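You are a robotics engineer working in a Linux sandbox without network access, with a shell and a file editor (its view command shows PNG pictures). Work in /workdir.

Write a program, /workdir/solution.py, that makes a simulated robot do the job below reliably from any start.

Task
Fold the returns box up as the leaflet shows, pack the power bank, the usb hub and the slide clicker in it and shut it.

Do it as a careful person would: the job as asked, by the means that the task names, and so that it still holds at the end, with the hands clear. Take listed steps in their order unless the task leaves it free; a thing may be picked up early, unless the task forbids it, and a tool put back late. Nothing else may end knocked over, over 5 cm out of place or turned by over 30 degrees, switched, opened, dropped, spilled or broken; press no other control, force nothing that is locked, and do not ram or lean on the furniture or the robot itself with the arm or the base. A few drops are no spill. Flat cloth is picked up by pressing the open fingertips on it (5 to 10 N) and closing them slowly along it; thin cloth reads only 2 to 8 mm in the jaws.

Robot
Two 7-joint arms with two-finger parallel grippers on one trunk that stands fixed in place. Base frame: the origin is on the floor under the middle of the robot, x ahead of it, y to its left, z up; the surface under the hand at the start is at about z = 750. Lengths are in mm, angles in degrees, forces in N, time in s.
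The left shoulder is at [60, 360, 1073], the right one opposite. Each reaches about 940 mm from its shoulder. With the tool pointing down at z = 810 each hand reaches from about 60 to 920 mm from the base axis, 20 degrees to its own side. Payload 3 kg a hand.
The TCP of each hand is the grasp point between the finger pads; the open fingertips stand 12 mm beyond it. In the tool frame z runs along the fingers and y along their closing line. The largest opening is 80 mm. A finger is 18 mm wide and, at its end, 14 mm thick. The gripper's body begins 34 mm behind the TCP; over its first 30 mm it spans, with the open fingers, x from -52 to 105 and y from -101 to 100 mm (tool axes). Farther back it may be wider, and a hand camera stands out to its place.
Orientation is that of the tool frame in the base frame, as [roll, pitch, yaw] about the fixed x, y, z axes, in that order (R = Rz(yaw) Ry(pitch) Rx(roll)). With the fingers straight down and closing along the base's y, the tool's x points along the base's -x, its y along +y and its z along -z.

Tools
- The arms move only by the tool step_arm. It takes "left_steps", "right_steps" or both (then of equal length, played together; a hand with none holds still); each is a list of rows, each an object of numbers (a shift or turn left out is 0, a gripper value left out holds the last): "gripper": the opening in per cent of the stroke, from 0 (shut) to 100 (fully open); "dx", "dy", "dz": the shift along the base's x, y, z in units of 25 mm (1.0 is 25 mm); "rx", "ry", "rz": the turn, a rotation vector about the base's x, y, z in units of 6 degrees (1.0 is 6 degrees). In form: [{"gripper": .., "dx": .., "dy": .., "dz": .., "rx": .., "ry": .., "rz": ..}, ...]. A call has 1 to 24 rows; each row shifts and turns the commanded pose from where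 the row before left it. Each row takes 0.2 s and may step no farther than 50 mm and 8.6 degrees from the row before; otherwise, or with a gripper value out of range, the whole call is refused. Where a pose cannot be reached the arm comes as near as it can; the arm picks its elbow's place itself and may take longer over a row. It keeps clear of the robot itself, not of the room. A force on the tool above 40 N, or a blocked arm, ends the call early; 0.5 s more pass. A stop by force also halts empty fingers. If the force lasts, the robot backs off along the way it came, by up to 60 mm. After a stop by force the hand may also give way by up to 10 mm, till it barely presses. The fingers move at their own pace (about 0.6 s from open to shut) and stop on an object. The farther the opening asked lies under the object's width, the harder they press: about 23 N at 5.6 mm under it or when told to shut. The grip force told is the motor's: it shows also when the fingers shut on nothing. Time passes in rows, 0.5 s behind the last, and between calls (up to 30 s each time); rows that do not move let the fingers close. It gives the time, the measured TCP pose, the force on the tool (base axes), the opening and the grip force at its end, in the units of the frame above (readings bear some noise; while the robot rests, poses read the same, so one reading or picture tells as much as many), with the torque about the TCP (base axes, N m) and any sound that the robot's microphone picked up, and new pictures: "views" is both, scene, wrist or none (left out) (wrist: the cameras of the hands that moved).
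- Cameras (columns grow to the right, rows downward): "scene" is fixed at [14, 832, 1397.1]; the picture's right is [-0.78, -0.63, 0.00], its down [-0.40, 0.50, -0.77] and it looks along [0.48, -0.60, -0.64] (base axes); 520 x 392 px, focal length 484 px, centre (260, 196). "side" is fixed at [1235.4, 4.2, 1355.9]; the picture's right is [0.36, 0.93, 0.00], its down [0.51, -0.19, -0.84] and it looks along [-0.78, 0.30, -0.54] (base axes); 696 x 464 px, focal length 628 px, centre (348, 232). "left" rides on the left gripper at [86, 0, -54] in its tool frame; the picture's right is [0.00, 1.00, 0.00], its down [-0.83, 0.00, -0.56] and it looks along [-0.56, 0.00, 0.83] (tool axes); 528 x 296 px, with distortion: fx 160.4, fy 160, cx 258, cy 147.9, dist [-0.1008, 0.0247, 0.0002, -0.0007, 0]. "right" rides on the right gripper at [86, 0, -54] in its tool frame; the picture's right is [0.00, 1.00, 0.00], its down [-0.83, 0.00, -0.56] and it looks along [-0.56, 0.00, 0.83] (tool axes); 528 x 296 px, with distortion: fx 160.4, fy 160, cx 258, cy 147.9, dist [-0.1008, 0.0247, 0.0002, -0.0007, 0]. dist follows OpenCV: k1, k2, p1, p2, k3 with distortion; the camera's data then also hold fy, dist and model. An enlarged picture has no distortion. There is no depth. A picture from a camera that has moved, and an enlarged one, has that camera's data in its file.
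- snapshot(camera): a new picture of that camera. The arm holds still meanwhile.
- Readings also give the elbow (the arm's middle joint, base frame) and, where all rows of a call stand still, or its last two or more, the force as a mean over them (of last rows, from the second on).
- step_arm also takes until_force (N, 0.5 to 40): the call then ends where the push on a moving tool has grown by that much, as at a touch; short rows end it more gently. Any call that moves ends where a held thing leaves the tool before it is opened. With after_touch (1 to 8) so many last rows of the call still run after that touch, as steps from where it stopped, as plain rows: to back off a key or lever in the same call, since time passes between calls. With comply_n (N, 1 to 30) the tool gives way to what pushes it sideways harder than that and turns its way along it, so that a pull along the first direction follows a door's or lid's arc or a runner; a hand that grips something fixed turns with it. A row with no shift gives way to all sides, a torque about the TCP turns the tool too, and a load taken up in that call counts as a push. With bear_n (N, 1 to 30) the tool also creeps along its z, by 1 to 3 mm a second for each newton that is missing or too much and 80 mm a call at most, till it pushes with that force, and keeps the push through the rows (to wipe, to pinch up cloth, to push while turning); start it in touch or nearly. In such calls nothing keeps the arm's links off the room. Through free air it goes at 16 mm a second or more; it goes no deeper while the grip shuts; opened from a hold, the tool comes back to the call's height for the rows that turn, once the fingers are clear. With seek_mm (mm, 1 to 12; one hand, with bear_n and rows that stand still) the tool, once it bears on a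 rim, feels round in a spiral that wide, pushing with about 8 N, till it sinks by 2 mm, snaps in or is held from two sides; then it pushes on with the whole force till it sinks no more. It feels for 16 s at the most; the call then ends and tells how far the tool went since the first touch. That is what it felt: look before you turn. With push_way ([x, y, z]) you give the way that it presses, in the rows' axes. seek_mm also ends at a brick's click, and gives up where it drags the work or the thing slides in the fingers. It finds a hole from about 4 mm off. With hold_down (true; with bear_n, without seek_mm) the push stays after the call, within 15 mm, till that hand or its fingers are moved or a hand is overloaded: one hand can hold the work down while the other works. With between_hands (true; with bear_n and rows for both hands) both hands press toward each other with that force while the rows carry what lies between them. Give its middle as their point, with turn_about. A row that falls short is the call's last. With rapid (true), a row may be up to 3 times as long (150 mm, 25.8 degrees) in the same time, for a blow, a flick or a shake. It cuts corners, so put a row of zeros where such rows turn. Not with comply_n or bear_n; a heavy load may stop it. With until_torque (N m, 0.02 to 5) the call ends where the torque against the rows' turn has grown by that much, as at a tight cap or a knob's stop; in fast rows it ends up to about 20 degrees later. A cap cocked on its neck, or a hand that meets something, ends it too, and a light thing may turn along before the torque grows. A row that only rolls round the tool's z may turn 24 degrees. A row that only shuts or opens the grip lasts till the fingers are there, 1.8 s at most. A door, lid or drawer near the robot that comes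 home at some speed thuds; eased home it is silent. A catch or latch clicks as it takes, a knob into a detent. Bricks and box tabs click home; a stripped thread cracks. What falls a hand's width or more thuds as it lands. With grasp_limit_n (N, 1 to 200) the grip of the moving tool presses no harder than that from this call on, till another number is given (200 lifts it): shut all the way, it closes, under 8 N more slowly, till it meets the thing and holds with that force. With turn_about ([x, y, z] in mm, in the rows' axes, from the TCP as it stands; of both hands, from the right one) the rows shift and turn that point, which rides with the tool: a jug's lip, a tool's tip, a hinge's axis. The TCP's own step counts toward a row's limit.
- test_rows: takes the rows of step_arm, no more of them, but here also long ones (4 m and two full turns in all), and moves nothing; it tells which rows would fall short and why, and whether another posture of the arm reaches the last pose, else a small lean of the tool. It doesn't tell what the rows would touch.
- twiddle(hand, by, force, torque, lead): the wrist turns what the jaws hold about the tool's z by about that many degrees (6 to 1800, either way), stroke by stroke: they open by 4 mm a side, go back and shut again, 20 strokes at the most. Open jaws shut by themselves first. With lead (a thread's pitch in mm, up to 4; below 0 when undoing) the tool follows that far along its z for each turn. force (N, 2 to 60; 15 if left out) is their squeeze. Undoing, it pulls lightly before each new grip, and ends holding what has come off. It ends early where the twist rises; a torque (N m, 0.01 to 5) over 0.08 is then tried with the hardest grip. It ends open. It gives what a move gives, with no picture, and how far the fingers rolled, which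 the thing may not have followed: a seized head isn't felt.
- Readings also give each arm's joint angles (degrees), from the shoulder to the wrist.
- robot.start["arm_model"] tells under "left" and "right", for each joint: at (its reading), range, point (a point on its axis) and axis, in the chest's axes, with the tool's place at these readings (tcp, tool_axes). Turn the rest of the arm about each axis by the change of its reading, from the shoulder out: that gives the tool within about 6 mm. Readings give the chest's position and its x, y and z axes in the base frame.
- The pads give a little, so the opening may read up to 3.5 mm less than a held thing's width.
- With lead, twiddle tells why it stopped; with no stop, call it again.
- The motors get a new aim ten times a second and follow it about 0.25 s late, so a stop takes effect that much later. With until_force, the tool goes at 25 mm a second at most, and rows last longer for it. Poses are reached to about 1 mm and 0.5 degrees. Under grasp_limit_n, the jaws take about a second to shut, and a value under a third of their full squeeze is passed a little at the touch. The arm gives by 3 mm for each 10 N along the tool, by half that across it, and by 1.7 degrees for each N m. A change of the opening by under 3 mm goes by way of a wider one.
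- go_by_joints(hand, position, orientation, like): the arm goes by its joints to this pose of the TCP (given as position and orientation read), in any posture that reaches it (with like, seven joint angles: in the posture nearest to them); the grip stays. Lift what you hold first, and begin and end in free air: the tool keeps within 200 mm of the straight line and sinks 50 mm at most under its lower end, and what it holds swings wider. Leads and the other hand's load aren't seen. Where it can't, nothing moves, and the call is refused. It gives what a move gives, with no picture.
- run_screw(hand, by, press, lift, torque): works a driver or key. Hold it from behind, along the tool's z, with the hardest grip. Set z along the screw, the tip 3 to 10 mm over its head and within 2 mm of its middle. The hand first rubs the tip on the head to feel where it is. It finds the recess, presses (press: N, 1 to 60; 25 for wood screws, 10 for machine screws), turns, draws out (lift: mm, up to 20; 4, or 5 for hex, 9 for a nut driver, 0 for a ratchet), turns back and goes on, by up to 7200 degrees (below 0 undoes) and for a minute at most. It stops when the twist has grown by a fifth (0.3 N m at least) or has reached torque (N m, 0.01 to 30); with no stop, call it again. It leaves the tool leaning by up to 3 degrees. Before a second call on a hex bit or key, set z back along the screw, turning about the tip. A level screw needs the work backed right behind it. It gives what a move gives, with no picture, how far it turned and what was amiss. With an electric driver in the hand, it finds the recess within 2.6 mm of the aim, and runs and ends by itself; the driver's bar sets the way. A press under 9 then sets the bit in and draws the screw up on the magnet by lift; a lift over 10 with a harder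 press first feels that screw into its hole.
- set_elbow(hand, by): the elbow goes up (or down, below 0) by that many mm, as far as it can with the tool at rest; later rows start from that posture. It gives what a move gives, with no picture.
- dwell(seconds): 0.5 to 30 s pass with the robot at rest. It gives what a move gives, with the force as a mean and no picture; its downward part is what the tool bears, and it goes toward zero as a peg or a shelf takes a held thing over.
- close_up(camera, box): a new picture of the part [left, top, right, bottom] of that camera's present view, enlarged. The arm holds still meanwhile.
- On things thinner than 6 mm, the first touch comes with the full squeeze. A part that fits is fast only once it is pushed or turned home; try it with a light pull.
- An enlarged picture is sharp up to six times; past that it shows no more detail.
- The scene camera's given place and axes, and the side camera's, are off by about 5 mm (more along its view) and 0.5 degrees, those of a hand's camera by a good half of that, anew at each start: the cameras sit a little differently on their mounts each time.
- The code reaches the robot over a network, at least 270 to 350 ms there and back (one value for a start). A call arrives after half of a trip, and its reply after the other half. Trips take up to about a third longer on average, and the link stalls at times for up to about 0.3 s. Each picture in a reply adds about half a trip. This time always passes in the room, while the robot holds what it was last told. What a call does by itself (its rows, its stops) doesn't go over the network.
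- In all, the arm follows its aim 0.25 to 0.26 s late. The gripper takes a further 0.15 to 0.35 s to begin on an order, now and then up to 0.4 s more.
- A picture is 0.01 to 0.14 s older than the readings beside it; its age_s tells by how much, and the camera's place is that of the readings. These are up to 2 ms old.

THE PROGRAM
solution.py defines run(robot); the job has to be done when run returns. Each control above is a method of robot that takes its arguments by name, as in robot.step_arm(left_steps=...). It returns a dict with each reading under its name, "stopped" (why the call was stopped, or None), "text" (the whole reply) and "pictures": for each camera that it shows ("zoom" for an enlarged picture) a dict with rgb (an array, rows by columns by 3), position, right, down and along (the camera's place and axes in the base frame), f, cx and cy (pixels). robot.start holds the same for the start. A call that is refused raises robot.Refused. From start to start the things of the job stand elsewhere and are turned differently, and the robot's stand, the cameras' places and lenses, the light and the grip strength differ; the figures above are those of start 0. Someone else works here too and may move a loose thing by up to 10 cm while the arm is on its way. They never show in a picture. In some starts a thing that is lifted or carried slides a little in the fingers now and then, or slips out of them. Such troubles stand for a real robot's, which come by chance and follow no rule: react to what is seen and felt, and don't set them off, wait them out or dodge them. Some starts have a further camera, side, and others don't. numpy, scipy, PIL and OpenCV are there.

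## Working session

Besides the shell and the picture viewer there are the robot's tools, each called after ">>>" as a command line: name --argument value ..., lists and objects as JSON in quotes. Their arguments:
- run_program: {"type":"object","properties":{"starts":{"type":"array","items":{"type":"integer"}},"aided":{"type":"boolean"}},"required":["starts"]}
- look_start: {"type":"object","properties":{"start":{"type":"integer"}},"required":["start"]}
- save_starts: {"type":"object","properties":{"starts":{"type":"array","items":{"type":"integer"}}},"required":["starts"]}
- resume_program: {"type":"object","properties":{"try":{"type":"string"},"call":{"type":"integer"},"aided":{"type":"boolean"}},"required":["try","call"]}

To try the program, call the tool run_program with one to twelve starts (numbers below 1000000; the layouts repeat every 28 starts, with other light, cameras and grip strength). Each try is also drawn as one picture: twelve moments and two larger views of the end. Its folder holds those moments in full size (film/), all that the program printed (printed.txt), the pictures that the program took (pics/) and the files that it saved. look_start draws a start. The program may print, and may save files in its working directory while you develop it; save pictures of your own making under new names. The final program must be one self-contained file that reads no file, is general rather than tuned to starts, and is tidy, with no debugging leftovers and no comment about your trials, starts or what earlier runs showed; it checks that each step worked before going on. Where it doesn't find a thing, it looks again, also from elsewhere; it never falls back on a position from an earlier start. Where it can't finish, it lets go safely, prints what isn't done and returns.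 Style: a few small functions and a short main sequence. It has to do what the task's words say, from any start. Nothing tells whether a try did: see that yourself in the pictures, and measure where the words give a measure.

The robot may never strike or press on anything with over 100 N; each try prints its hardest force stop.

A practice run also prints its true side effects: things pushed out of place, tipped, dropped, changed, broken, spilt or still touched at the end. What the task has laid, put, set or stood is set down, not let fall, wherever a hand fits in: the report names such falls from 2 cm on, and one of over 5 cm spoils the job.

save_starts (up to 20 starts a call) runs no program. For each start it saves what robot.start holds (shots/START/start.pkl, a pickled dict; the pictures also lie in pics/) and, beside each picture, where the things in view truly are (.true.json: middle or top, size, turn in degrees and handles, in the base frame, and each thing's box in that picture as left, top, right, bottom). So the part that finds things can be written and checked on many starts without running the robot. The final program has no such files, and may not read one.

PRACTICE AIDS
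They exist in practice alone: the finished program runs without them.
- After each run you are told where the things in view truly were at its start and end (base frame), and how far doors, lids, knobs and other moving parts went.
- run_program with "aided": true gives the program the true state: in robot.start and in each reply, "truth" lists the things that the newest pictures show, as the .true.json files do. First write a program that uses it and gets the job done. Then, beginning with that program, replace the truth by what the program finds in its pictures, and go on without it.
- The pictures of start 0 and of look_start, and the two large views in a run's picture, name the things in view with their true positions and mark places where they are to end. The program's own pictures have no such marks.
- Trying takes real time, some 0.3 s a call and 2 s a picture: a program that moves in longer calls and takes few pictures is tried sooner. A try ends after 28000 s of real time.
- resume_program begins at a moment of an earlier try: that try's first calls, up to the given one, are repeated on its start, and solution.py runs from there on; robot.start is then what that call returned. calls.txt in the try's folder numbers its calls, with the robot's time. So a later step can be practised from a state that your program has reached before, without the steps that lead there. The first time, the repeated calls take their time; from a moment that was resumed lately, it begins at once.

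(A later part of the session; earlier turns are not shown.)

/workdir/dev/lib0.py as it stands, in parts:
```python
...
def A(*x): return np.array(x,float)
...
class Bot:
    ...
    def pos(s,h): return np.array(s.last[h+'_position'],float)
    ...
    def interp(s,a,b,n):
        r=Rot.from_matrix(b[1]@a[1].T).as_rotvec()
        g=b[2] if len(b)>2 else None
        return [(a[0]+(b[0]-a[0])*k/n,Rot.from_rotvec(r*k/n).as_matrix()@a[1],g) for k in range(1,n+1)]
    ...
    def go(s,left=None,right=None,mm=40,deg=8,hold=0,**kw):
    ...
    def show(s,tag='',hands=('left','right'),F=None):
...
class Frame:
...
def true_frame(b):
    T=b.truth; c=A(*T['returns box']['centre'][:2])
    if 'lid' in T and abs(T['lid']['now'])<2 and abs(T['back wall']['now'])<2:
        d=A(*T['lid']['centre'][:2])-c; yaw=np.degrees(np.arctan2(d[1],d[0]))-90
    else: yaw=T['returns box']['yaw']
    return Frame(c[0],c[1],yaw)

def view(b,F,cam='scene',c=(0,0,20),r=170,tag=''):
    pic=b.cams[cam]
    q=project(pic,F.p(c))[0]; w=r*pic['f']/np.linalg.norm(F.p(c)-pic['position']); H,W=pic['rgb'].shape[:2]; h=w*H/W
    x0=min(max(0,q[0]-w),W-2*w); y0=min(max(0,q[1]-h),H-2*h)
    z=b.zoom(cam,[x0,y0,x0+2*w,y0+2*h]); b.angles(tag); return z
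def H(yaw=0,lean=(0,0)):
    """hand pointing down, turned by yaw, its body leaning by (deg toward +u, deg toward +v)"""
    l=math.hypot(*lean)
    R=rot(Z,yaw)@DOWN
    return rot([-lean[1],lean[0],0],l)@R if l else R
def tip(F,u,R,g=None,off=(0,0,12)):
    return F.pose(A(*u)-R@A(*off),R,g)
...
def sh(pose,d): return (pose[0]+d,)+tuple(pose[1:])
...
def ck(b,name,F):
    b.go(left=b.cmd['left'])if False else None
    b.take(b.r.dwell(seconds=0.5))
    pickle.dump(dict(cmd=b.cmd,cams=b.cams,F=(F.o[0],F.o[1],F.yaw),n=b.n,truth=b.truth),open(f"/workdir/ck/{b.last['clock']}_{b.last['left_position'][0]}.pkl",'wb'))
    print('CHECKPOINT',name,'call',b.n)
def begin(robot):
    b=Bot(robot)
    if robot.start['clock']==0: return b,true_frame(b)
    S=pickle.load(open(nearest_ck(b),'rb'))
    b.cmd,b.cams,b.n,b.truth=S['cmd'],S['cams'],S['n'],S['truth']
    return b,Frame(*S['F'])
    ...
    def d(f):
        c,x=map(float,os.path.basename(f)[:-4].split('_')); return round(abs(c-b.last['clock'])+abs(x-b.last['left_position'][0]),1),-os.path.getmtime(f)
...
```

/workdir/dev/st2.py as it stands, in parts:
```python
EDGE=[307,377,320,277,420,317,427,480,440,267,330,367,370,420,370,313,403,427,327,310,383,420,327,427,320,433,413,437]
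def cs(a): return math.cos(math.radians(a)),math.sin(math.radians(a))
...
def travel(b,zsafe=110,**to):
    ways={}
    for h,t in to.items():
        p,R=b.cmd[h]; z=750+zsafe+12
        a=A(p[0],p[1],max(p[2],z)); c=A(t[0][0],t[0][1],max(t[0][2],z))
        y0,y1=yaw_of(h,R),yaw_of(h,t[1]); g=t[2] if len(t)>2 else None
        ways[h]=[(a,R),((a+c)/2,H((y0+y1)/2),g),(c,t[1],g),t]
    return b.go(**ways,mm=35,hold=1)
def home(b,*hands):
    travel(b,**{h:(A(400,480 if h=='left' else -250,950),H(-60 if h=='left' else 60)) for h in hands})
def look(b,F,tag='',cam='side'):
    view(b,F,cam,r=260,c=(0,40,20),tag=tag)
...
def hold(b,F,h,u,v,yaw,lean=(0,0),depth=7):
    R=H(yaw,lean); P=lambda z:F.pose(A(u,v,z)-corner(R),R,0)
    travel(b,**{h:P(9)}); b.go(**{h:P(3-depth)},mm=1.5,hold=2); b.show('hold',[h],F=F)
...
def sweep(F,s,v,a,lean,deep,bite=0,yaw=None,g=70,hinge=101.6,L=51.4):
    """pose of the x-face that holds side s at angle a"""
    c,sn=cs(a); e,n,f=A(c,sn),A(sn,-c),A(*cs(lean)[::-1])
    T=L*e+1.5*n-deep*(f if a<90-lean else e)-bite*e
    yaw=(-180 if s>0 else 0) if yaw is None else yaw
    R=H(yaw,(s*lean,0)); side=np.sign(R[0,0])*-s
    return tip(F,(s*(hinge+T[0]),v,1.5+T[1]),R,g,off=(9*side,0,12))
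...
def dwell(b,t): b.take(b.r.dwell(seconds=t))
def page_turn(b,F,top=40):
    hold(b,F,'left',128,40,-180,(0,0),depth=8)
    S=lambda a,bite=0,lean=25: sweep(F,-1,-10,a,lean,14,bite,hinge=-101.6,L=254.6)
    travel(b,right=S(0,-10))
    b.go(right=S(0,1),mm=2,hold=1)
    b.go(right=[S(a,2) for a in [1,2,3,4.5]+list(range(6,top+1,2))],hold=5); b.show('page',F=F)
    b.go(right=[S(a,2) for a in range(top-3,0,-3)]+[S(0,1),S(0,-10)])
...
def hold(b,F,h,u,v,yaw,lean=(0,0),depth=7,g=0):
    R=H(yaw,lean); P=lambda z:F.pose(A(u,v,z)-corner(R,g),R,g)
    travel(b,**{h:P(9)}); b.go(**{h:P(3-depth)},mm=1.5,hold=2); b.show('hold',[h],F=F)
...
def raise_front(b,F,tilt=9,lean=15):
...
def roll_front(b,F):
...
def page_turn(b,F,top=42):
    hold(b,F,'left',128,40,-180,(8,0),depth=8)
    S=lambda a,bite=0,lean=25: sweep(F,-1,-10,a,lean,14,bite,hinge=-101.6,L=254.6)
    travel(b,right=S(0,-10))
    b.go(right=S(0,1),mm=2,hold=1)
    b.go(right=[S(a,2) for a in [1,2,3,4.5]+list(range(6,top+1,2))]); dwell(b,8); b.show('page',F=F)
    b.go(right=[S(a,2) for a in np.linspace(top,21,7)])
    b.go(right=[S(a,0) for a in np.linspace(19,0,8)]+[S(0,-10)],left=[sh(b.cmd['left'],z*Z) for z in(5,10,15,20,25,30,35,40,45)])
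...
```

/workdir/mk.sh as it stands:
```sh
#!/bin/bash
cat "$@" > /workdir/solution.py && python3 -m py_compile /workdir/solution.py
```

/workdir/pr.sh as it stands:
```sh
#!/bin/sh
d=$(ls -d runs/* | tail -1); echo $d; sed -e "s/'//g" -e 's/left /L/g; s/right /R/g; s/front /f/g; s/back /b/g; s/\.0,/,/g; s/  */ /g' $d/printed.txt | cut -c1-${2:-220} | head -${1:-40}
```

```bash
cd /workdir; cat >> dev/st2.py <<'E'
def fold_side(b,F,h,s,v,a0,deep,lean0,top=151,yaw=0):
    lean=lambda a: np.interp(a,[a0,45,100,150],[lean0,25,25,10])
    S=lambda a,bite=0: sweep(F,s,v,a,lean(a),min(14,deep+(a-a0)/5),bite,yaw=yaw)
    travel(b,**{h:S(a0,-10)})
    b.go(**{h:S(a0,1)},mm=2,hold=1); b.show('bite',[h],F=F)
    b.go(**{h:[S(a,max(0,1-(a-a0)/15)) for a in np.arange(a0+3,90,4)]+[S(a) for a in np.linspace(92,top+4,14)]},hold=1)
    a=top+4
    for k in range(3):
        short=(b.pos(h)[2]-S(top)[0][2])/.57
        if short<1: break
        a+=min(6,short*1.2); b.go(**{h:S(a)},mm=2,hold=1)
    dwell(b,25); b.show(f'top {a:.0f}',[h],F=F)
    b.go(**{h:[S(a) for a in np.linspace(top,76,12)]})
def twist_ear(b,F,h,s,e,top=151,r=50,z=29,a0=-15):
    y0=-90 if h=='left' else 90
    def P(a,g):
        c,sn=cs(a); return tip(F,(s*(101.6-r*sn),e*(73.2+r*c),z),H(y0+s*e*a),g)
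    travel(b,zsafe=80,**{h:P(a0,50)})
    b.go(**{h:[P(a0,g) for g in(38,26,16,8,0)]},hold=2)
    b.go(**{h:[P(a,0) for a in np.linspace(a0,top,23)[1:]]}); dwell(b,20); b.show('ear',[h],F=F)
    b.go(**{h:[P(a,0) for a in np.linspace(top,90,9)[1:]]+[P(90,30)]*3+[sh(P(90,30),45*Z)]},mm=15)
def roll_pose(F,beta,g,u=0):
    r=np.interp(beta,[90,130,180,225],[35,30,24,40])
    half=(beta+90)/2; d=lambda a: A(-cs(a)[0],cs(a)[1])
    h3=A(-76.5,52.6)+6.8*d(half); c=h3+r*d(beta)+1.5*d(beta-90)
    pad=c[0]-14*np.clip((195-beta)/30,0,1)
    if g is None: g=pad+78
    return tip(F,(u,pad-g/2,c[1]),H(0),max(g,0))
E
cat > dev/e16.py <<'E'
def run(robot):
    b,F=begin(robot); edge=EDGE[11]
    page_turn(b,F); look(b,F); F=true_frame(b)
    hold(b,F,'left',60,45,-90,(0,25),g=40,depth=9)
    fold_side(b,F,'right',-1,-10,0,14,25); look(b,F); F=true_frame(b); a0=b.truth['right side']['now']
    home(b,'left')
    hold(b,F,'right',-55,-20,0,(0,-15),g=40,depth=11)
    fold_side(b,F,'left',1,10,a0,8,10); look(b,F)
    home(b,'left','right'); F=true_frame(b)
    ck(b,'sides',F)
    hold(b,F,'left',20,150,-90,g=80)
    for s in(1,-1): twist_ear(b,F,'right',s,-1)
    home(b,'left','right'); look(b,F); F=true_frame(b)
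    hold(b,F,'right',0,-160,90,g=80)
    for s in(1,-1): twist_ear(b,F,'left',s,1)
    home(b,'left','right'); look(b,F); F=true_frame(b)
    ck(b,'ears',F)
    raise_front(b,F); home(b,'left'); look(b,F); F=true_frame(b)
    hold(b,F,'left',0,110,-90,(0,15),g=80,depth=9)
    ck(b,'raised',F)
    roll_front(b,F)
    home(b,'left','right');view(b,F,r=200);look(b,F); F=true_frame(b)
    ck(b,'rolled',F)
E
./mk.sh dev/lib0.py dev/st2.py dev/e16.py
```

```text
(no output)
```

>>> resume_program --try "029_start11" --call 9 --aided true

```text
start 11: the program ran to its end; ended at 435 s after 101 calls; force stops 1, the hardest at 40 N; side effects: none; picture: runs/038_start11/film.png
truly, at the start (base frame, mm): returns box middle [575.0, 242.0, 751.0], turned 15.0 degrees; power bank middle [444.0, -135.0, 760.0], turned 85.0 degrees; returns box inside top [575.0, 244.0, 753.0], turned 15.0 degrees; usb hub middle [739.0, -1.0, 759.0], turned -53.0 degrees; slide clicker middle [638.0, -137.0, 760.0], turned 76.0 degrees; returns box left side middle [453.0, 209.0, 751.0], turned to 0.0 degrees (shut 90.0, open 0.0); returns box left back ear middle [426.0, 307.0, 751.0], turned to 0.0 degrees (shut 90.0, open 0.0); returns box back wall middle [548.0, 341.0, 751.0], turned to -0.0 degrees (shut 90.0, open 0.0); returns box left front ear middle [480.0, 110.0, 751.0], turned to -0.0 degrees (shut 90.0, open 0.0); returns box front wall middle [602.0, 144.0, 751.0], turned to -0.0 degrees (shut 90.0, open 0.0); returns box left lid wing middle [409.0, 407.0, 751.0], turned to 0.0 degrees (shut 90.0, open 0.0); returns box wall top middle [610.0, 116.0, 751.0], turned to -0.0 degrees (shut 90.0, open 0.0); returns box lid middle [522.0, 434.0, 751.0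], turned to 0.0 degrees (shut 90.0, open 0.0); returns box inner wall middle [617.0, 88.0, 751.0], turned to -0.0 degrees (shut 90.0, open 0.0); returns box right side middle [698.0, 276.0, 751.0], turned to 0.0 degrees (shut 90.0, open 0.0); returns box right back ear middle [671.0, 374.0, 751.0], turned to 0.0 degrees (shut 90.0, open 0.0)
truly, at the end (base frame, mm): returns box middle [466.0, 201.0, 752.0], turned 18.0 degrees; power bank middle [444.0, -135.0, 760.0], turned 85.0 degrees; returns box inside top [465.0, 203.0, 753.0], turned 18.0 degrees; usb hub middle [739.0, -1.0, 759.0], turned -53.0 degrees; slide clicker middle [638.0, -137.0, 760.0], turned 76.0 degrees; returns box lid flap middle [377.0, 479.0, 752.0], turned to 0.2 degrees (shut 90.0, open 0.0); returns box lid middle [405.0, 391.0, 752.0], turned to -0.0 degrees (shut 90.0, open 0.0); returns box right lid wing middle [515.0, 429.0, 752.0], turned to 0.9 degrees (shut 90.0, open 0.0); returns box left lid wing middle [293.0, 358.0, 752.0], turned to 0.2 degrees (shut 90.0, open 0.0); returns box back wall middle [435.0, 299.0, 752.0], turned to -0.0 degrees (shut 90.0, open 0.0); returns box right back ear middle [513.0, 293.0, 777.0], turned to 89.8 degrees (shut 90.0, open 0.0); returns box left back ear middle [374.0, 249.0, 777.0], turned to 90.1 degrees (shut 90.0, open 0.0); returns box right side middle [563.0, 232.0, 777.0], turned to 90.3 degrees (shut 90.0, open 0.0); returns box left side middle [370.0, 170.0, 777.0], turned to 90.4 degrees (shut 90.0, open 0.0); returns box wall top middle [499.0, 99.0, 795.0], turned to 56.2 degrees (shut 90.0, open 0.0); returns box inner wall middle [492.0, 119.0, 813.0], turned to 35.7 degrees (shut 90.0, open 0.0)
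truly, parts that move: returns box left side turns from 90 (shut) to 0 (open) degrees: 0 at the start, 0 to 154.5 on the way, 90.4 at the end; returns box left back ear turns from 90 (shut) to 0 (open) degrees: 0 at the start, -58.2 to 151.8 on the way, 90.1 at the end; returns box back wall turns from 90 (shut) to 0 (open) degrees: -0 at the start, -0.8 to 11.9 on the way, -0 at the end; returns box left front ear turns from 90 (shut) to 0 (open) degrees: -0 at the start, -57.1 to 144.9 on the way, 89.5 at the end; returns box front wall turns from 90 (shut) to 0 (open) degrees: -0 at the start, -0.5 to 90.5 on the way, 87.7 at the end; returns box left lid wing turns from 90 (shut) to 0 (open) degrees: 0 at the start, 0 to 0.2 on the way, 0.2 at the end; returns box wall top turns from 90 (shut) to 0 (open) degrees: -0 at the start, -0.4 to 97.7 on the way, 56.2 at the end; returns box lid turns from 90 (shut) to 0 (open) degrees: 0 at the start, -0.1 to 5.1 on the way, -0 at the end
-0.9 -3.   9.3] f[-0.2  0.1  5.9] o79.9 g0.1 | r p[ -0.2 -98.8  98.9] e[-0.2  1.3  4. ] f[-1.3 -2.8  6.8] o59.7 g0.0 
 {'inner wall': 13.2, 'wall top': 20.5, 'front wall': 90.5, 'left back ear': 90.5, 'right back ear': 90.2, 'left front ear': 90.1, 'right front ear': 90.1, 'left side': 89.9, 'right side': 89.7} [([474.0, 268.0, 751.0], 15.0, 0)]
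180 414.7 l p[ -0.9 101.5  17.2] e[-0.9 -3.   9.3] f[-1.   0.1  6.2] o79.9 g0.2 | r p[  0.4 -84.2  74. ] e[0.4 0.5 3.1] f[-0.9 -0.9  5.1] o59.7 g0.1 
 {'wall top': 66.2, 'inner wall': 12.1, 'front wall': 90.5, 'left back ear': 90.5, 'right back ear': 90.2, 'left front ear': 90.0, 'right front ear': 90.1, 'left side': 89.9, 'right side': 89.7} [([474.0, 268.0, 751.0], 15.0, 0)]
218 417.8 l p[ -0.8 101.3  17.2] e[-0.8 -3.1  9.3] f[-0.5 -0.4  6.2] o79.9 g0.1 | r p[  0.5 -58.9  50.4] e[0.5 1.  4.7] f[ 1.  -2.1  6.2] o40.0 g0.2 
 {'inner wall': 19.4, 'wall top': 97.7, 'front wall': 87.9, 'right front ear': 90.0, 'left front ear': 89.6, 'left back ear': 90.5, 'right back ear': 90.2, 'right side': 90.2, 'left side': 90.2} [([474.0, 268.0, 751.0], 15.0, 0)]
260 420.9 l p[ -0.7 101.8  17.1] e[-0.7 -2.6  9.2] f[-0.3  1.3  6.4] o79.7 g0.2 | r p[  1.3 -65.9  36.5] e[ 1.3  3.8 10.4] f[ 0.1 -0.5 15.6] o20.5 g15.1 
 {'inner wall': 59.6, 'front wall': 90.3, 'wall top': 97.5, 'right front ear': 89.8, 'left front ear': 89.8, 'left back ear': 90.5, 'right back ear': 90.2, 'right side': 90.3, 'left side': 90.4} [([474.0, 269.0, 751.0], 15.0, 0)]
pinch 423.8 l p[ -0.7 101.8  17.1] e[-0.7 -2.6  9.2] f[0.5 1.1 5.1] o79.7 g0.2 | r p[  1.2 -67.4  36.8] e[ 1.2  5.7 12.2] f[ 0.5  2.8 18.9] o19.2 g25.3 
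 {'inner wall': 62.8, 'front wall': 88.8, 'wall top': 96.7, 'right front ear': 89.6, 'left front ear': 89.6, 'left back ear': 90.4, 'right back ear': 90.1, 'right side': 90.3, 'left side': 90.4} [([474.0, 269.0, 751.0], 15.0, 0)]
 {'inner wall': 56.4, 'front wall': 87.7, 'wall top': 87.1, 'right front ear': 89.5, 'left front ear': 89.5, 'left back ear': 90.4, 'right back ear': 90.1, 'right side': 90.3, 'left side': 90.4} [([474.0, 269.0, 751.0], 16.0, 0)]
 {'right lid wing': 0.9, 'right back ear': 89.8, 'left back ear': 90.1, 'right side': 90.3, 'left side': 90.4, 'wall top': 56.2, 'inner wall': 35.7} [([466.0, 201.0, 752.0], 18.0, 0)]
 {'right lid wing': 0.9, 'right back ear': 89.8, 'left back ear': 90.1, 'right side': 90.3, 'left side': 90.4, 'wall top': 56.2, 'inner wall': 35.7} [([466.0, 201.0, 752.0], 18.0, 0)]
CHECKPOINT rolled call 110
```

```bash
cd /workdir; ./pr.sh 60 190 | grep -v -e ^hold -e ^grip -e ^bite -e ^flat -e ^up -e ^page | head -27
```

```text
runs/038_start11
resume /workdir/ck/29.4_398.9.pkl 28.7 399.3
 {Lside: 1.1, Rside: 17.3, Rbear: 0.8, Rlid wing: 1.4} [([507, 204, 752.0], 13, 0)]
top 164 115.5 r p[-76.5 -8.5 28.8] e[0.6 1.5 5. ] f[-3. 1.5 8.8] o69.5 g0.0 
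 {Lside: 92.4, Rside: 17.3, Lfear: -31.5, Rbear: 0.8, Lbear: -32.2, Rlid wing: 1.3} [([510, 206, 751.0], 13, 0)]
top 171 177.0 l p[78.4 7.1 30.9] e[ 2.6 -2.9 12.1] f[13.1 1.2 25.7] o69.8 g0.1 
 {Rside: 90.4, Lside: 92.3, Rbear: -25.1, Lbear: -32.1, Rfear: -25.1, Lfear: -31.5} [([508, 206, 751.0], 13, 0)]
CHECKPOINT sides call 44
STOPPED stopped in row 6 (Lhand): the force on the tool passed its limit at 40 N (the readings are from after the stop); the commanded pose is now the measured one []
ear 226.0 r p[ 77.6 -29.9 41.6] e[ 0.2 -0.4 0.6] f[-0.1 -0.3 0.1] o2.7 g29.0 
ear 262.3 r p[-77.6 -29.7 41.2] e[-0.2 -0.2 0.2] f[-0.7 -0.3 -0.2] o2.3 g29.0 
 {Rlid wing: 1, Lbear: -32.1, Rbear: -25, Lside: 90.4, Rside: 90.4} [([492, 206, 752.0], 16, 0)]
ear 311.7 l p[77.7 32.3 49.5] e[0.4 2.8 8.5] f[ 5.1 12.9 6.8] o2.4 g28.8 
ear 350.2 l p[-78.8 29.1 47.9] e[-1.4 -0.4 6.9] f[-1.4 6.5 2.2] o2.5 g29.3 
 {Rlid wing: 1, Lbear: 90.9, Rbear: 90.6, Lside: 90.9, Rside: 91.1, Lfear: 86.5} [([492, 205, 752.0], 16, 0)]
CHECKPOINT ears call 73
pitched {Rside: 89.9, Rbear: 90.4, Rfear: 86.3, bwall: 8.2, Rlid wing: 0.9, Lbear: 90.7, Lfear: 86.5, Lside: 90.9} [([492, 205, 763.0], 16, 8)]
 {Rside: 90.5, inner wall: 6.6, Rbear: 90.4, wall top: 7.6, fwall: 14.3, Rfear: 86.3, Lfear: 86.5, Rlid wing: 0.9, Lbear: 90.7} [([492, 205, 752.0], 16, 1)]
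STOPPED None [Rhand out of reach, approached as far as the arm can: row 20 (row 20: the arm would meet the other arm; short by 6.0 mm and 0.0 degrees)]
 {Rside: 89.7, inner wall: 6.2, Rbear: 90.4, wall top: 7, fwall: 81.9, Rfear: 89.1, Lfear: 89.2, Rlid wing: 0.9, Lbear: 90.7, Lside: 90.2} [([491, 205, 751.0], 16, 0)]
STOPPED None [Rhand out of reach, approached as far as the arm can: row 1 (row 1: the arm would meet the other arm; short by 4.0 mm and 0.0 degrees)]
 {Rside: 89.7, inner wall: 5.9, Rbear: 90.4, wall top: 6.7, fwall: 82.2, Rfear: 89.1, Lfear: 89.2, Rlid wing: 0.9, Lbear: 90.7, Lside: 90.2} [([491, 205, 751.0], 16, 0)]
 {inner wall: 1.3, wall top: 1.3, fwall: 42.6, Rfear: 88.3, Lfear: 86.9, Rside: 89.7, Lside: 90.2} [([474, 267, 752.0], 15, 0)]
CHECKPOINT raised call 91
90 407.9 l p[ -0.9 101.4 17.2] e[-0.9 -3.1 9.3] f[-0.8 -1.2 7.2] o79.9 g0.2 | r p[ 0.2 -122.3 106.7] e[ 0.2 -0.3 0.3] f[ 0. -1.4 0.6] o59.8 g0.1 
 {inner wall: 3.8, wall top: 4.5, Lbear: 90.5, Rbear: 90.2, fwall: 85.7, Lfear: 89.4, Rfear: 89.3, Lside: 89.9, Rside: 89.7} [([474, 268, 752.0], 15, 0)]
130 411.1 l p[ -0.9 101.5 17.2] e[-0.9 -3. 9.3] f[-0.2 0.1 5.9] o79.9 g0.1 | r p[ -0.2 -98.8 98.9] e[-0.2 1.3 4. ] f[-1.3 -2.8 6.8] o59.7 g0.0 
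```

```bash
cd /workdir; ls; cat mk.sh pr.sh; wc -l dev/*.py
```

```text
__pycache__
ck
dev
geo.py
mk.sh
mont.py
pics
pr.sh
runs
shots
solution.py
start0
summ.py
v
#!/bin/bash
cat "$@" > /workdir/solution.py && python3 -m py_compile /workdir/solution.py
#!/bin/sh
d=$(ls -d runs/* | tail -1); echo $d; sed -e "s/'//g" -e 's/left /L/g; s/right /R/g; s/front /f/g; s/back /b/g; s/\.0,/,/g; s/  */ /g' $d/printed.txt | cut -c1-${2:-220} | head -${1:-40}
   28 dev/e1.py
   20 dev/e10.py
   12 dev/e11.py
   19 dev/e12.py
   11 dev/e13.py
    8 dev/e14.py
   13 dev/e15.py
   23 dev/e16.py
   19 dev/e2.py
   10 dev/e3.py
   26 dev/e4.py
   17 dev/e5.py
   23 dev/e6.py
   26 dev/e7.py
   20 dev/e8.py
   14 dev/e9.py
   21 dev/edge.py
   12 dev/lay.py
   14 dev/lay2.py
  143 dev/lib0.py
   11 dev/rect.py
  115 dev/st.py
  177 dev/st2.py
   12 dev/top.py
  794 total
```

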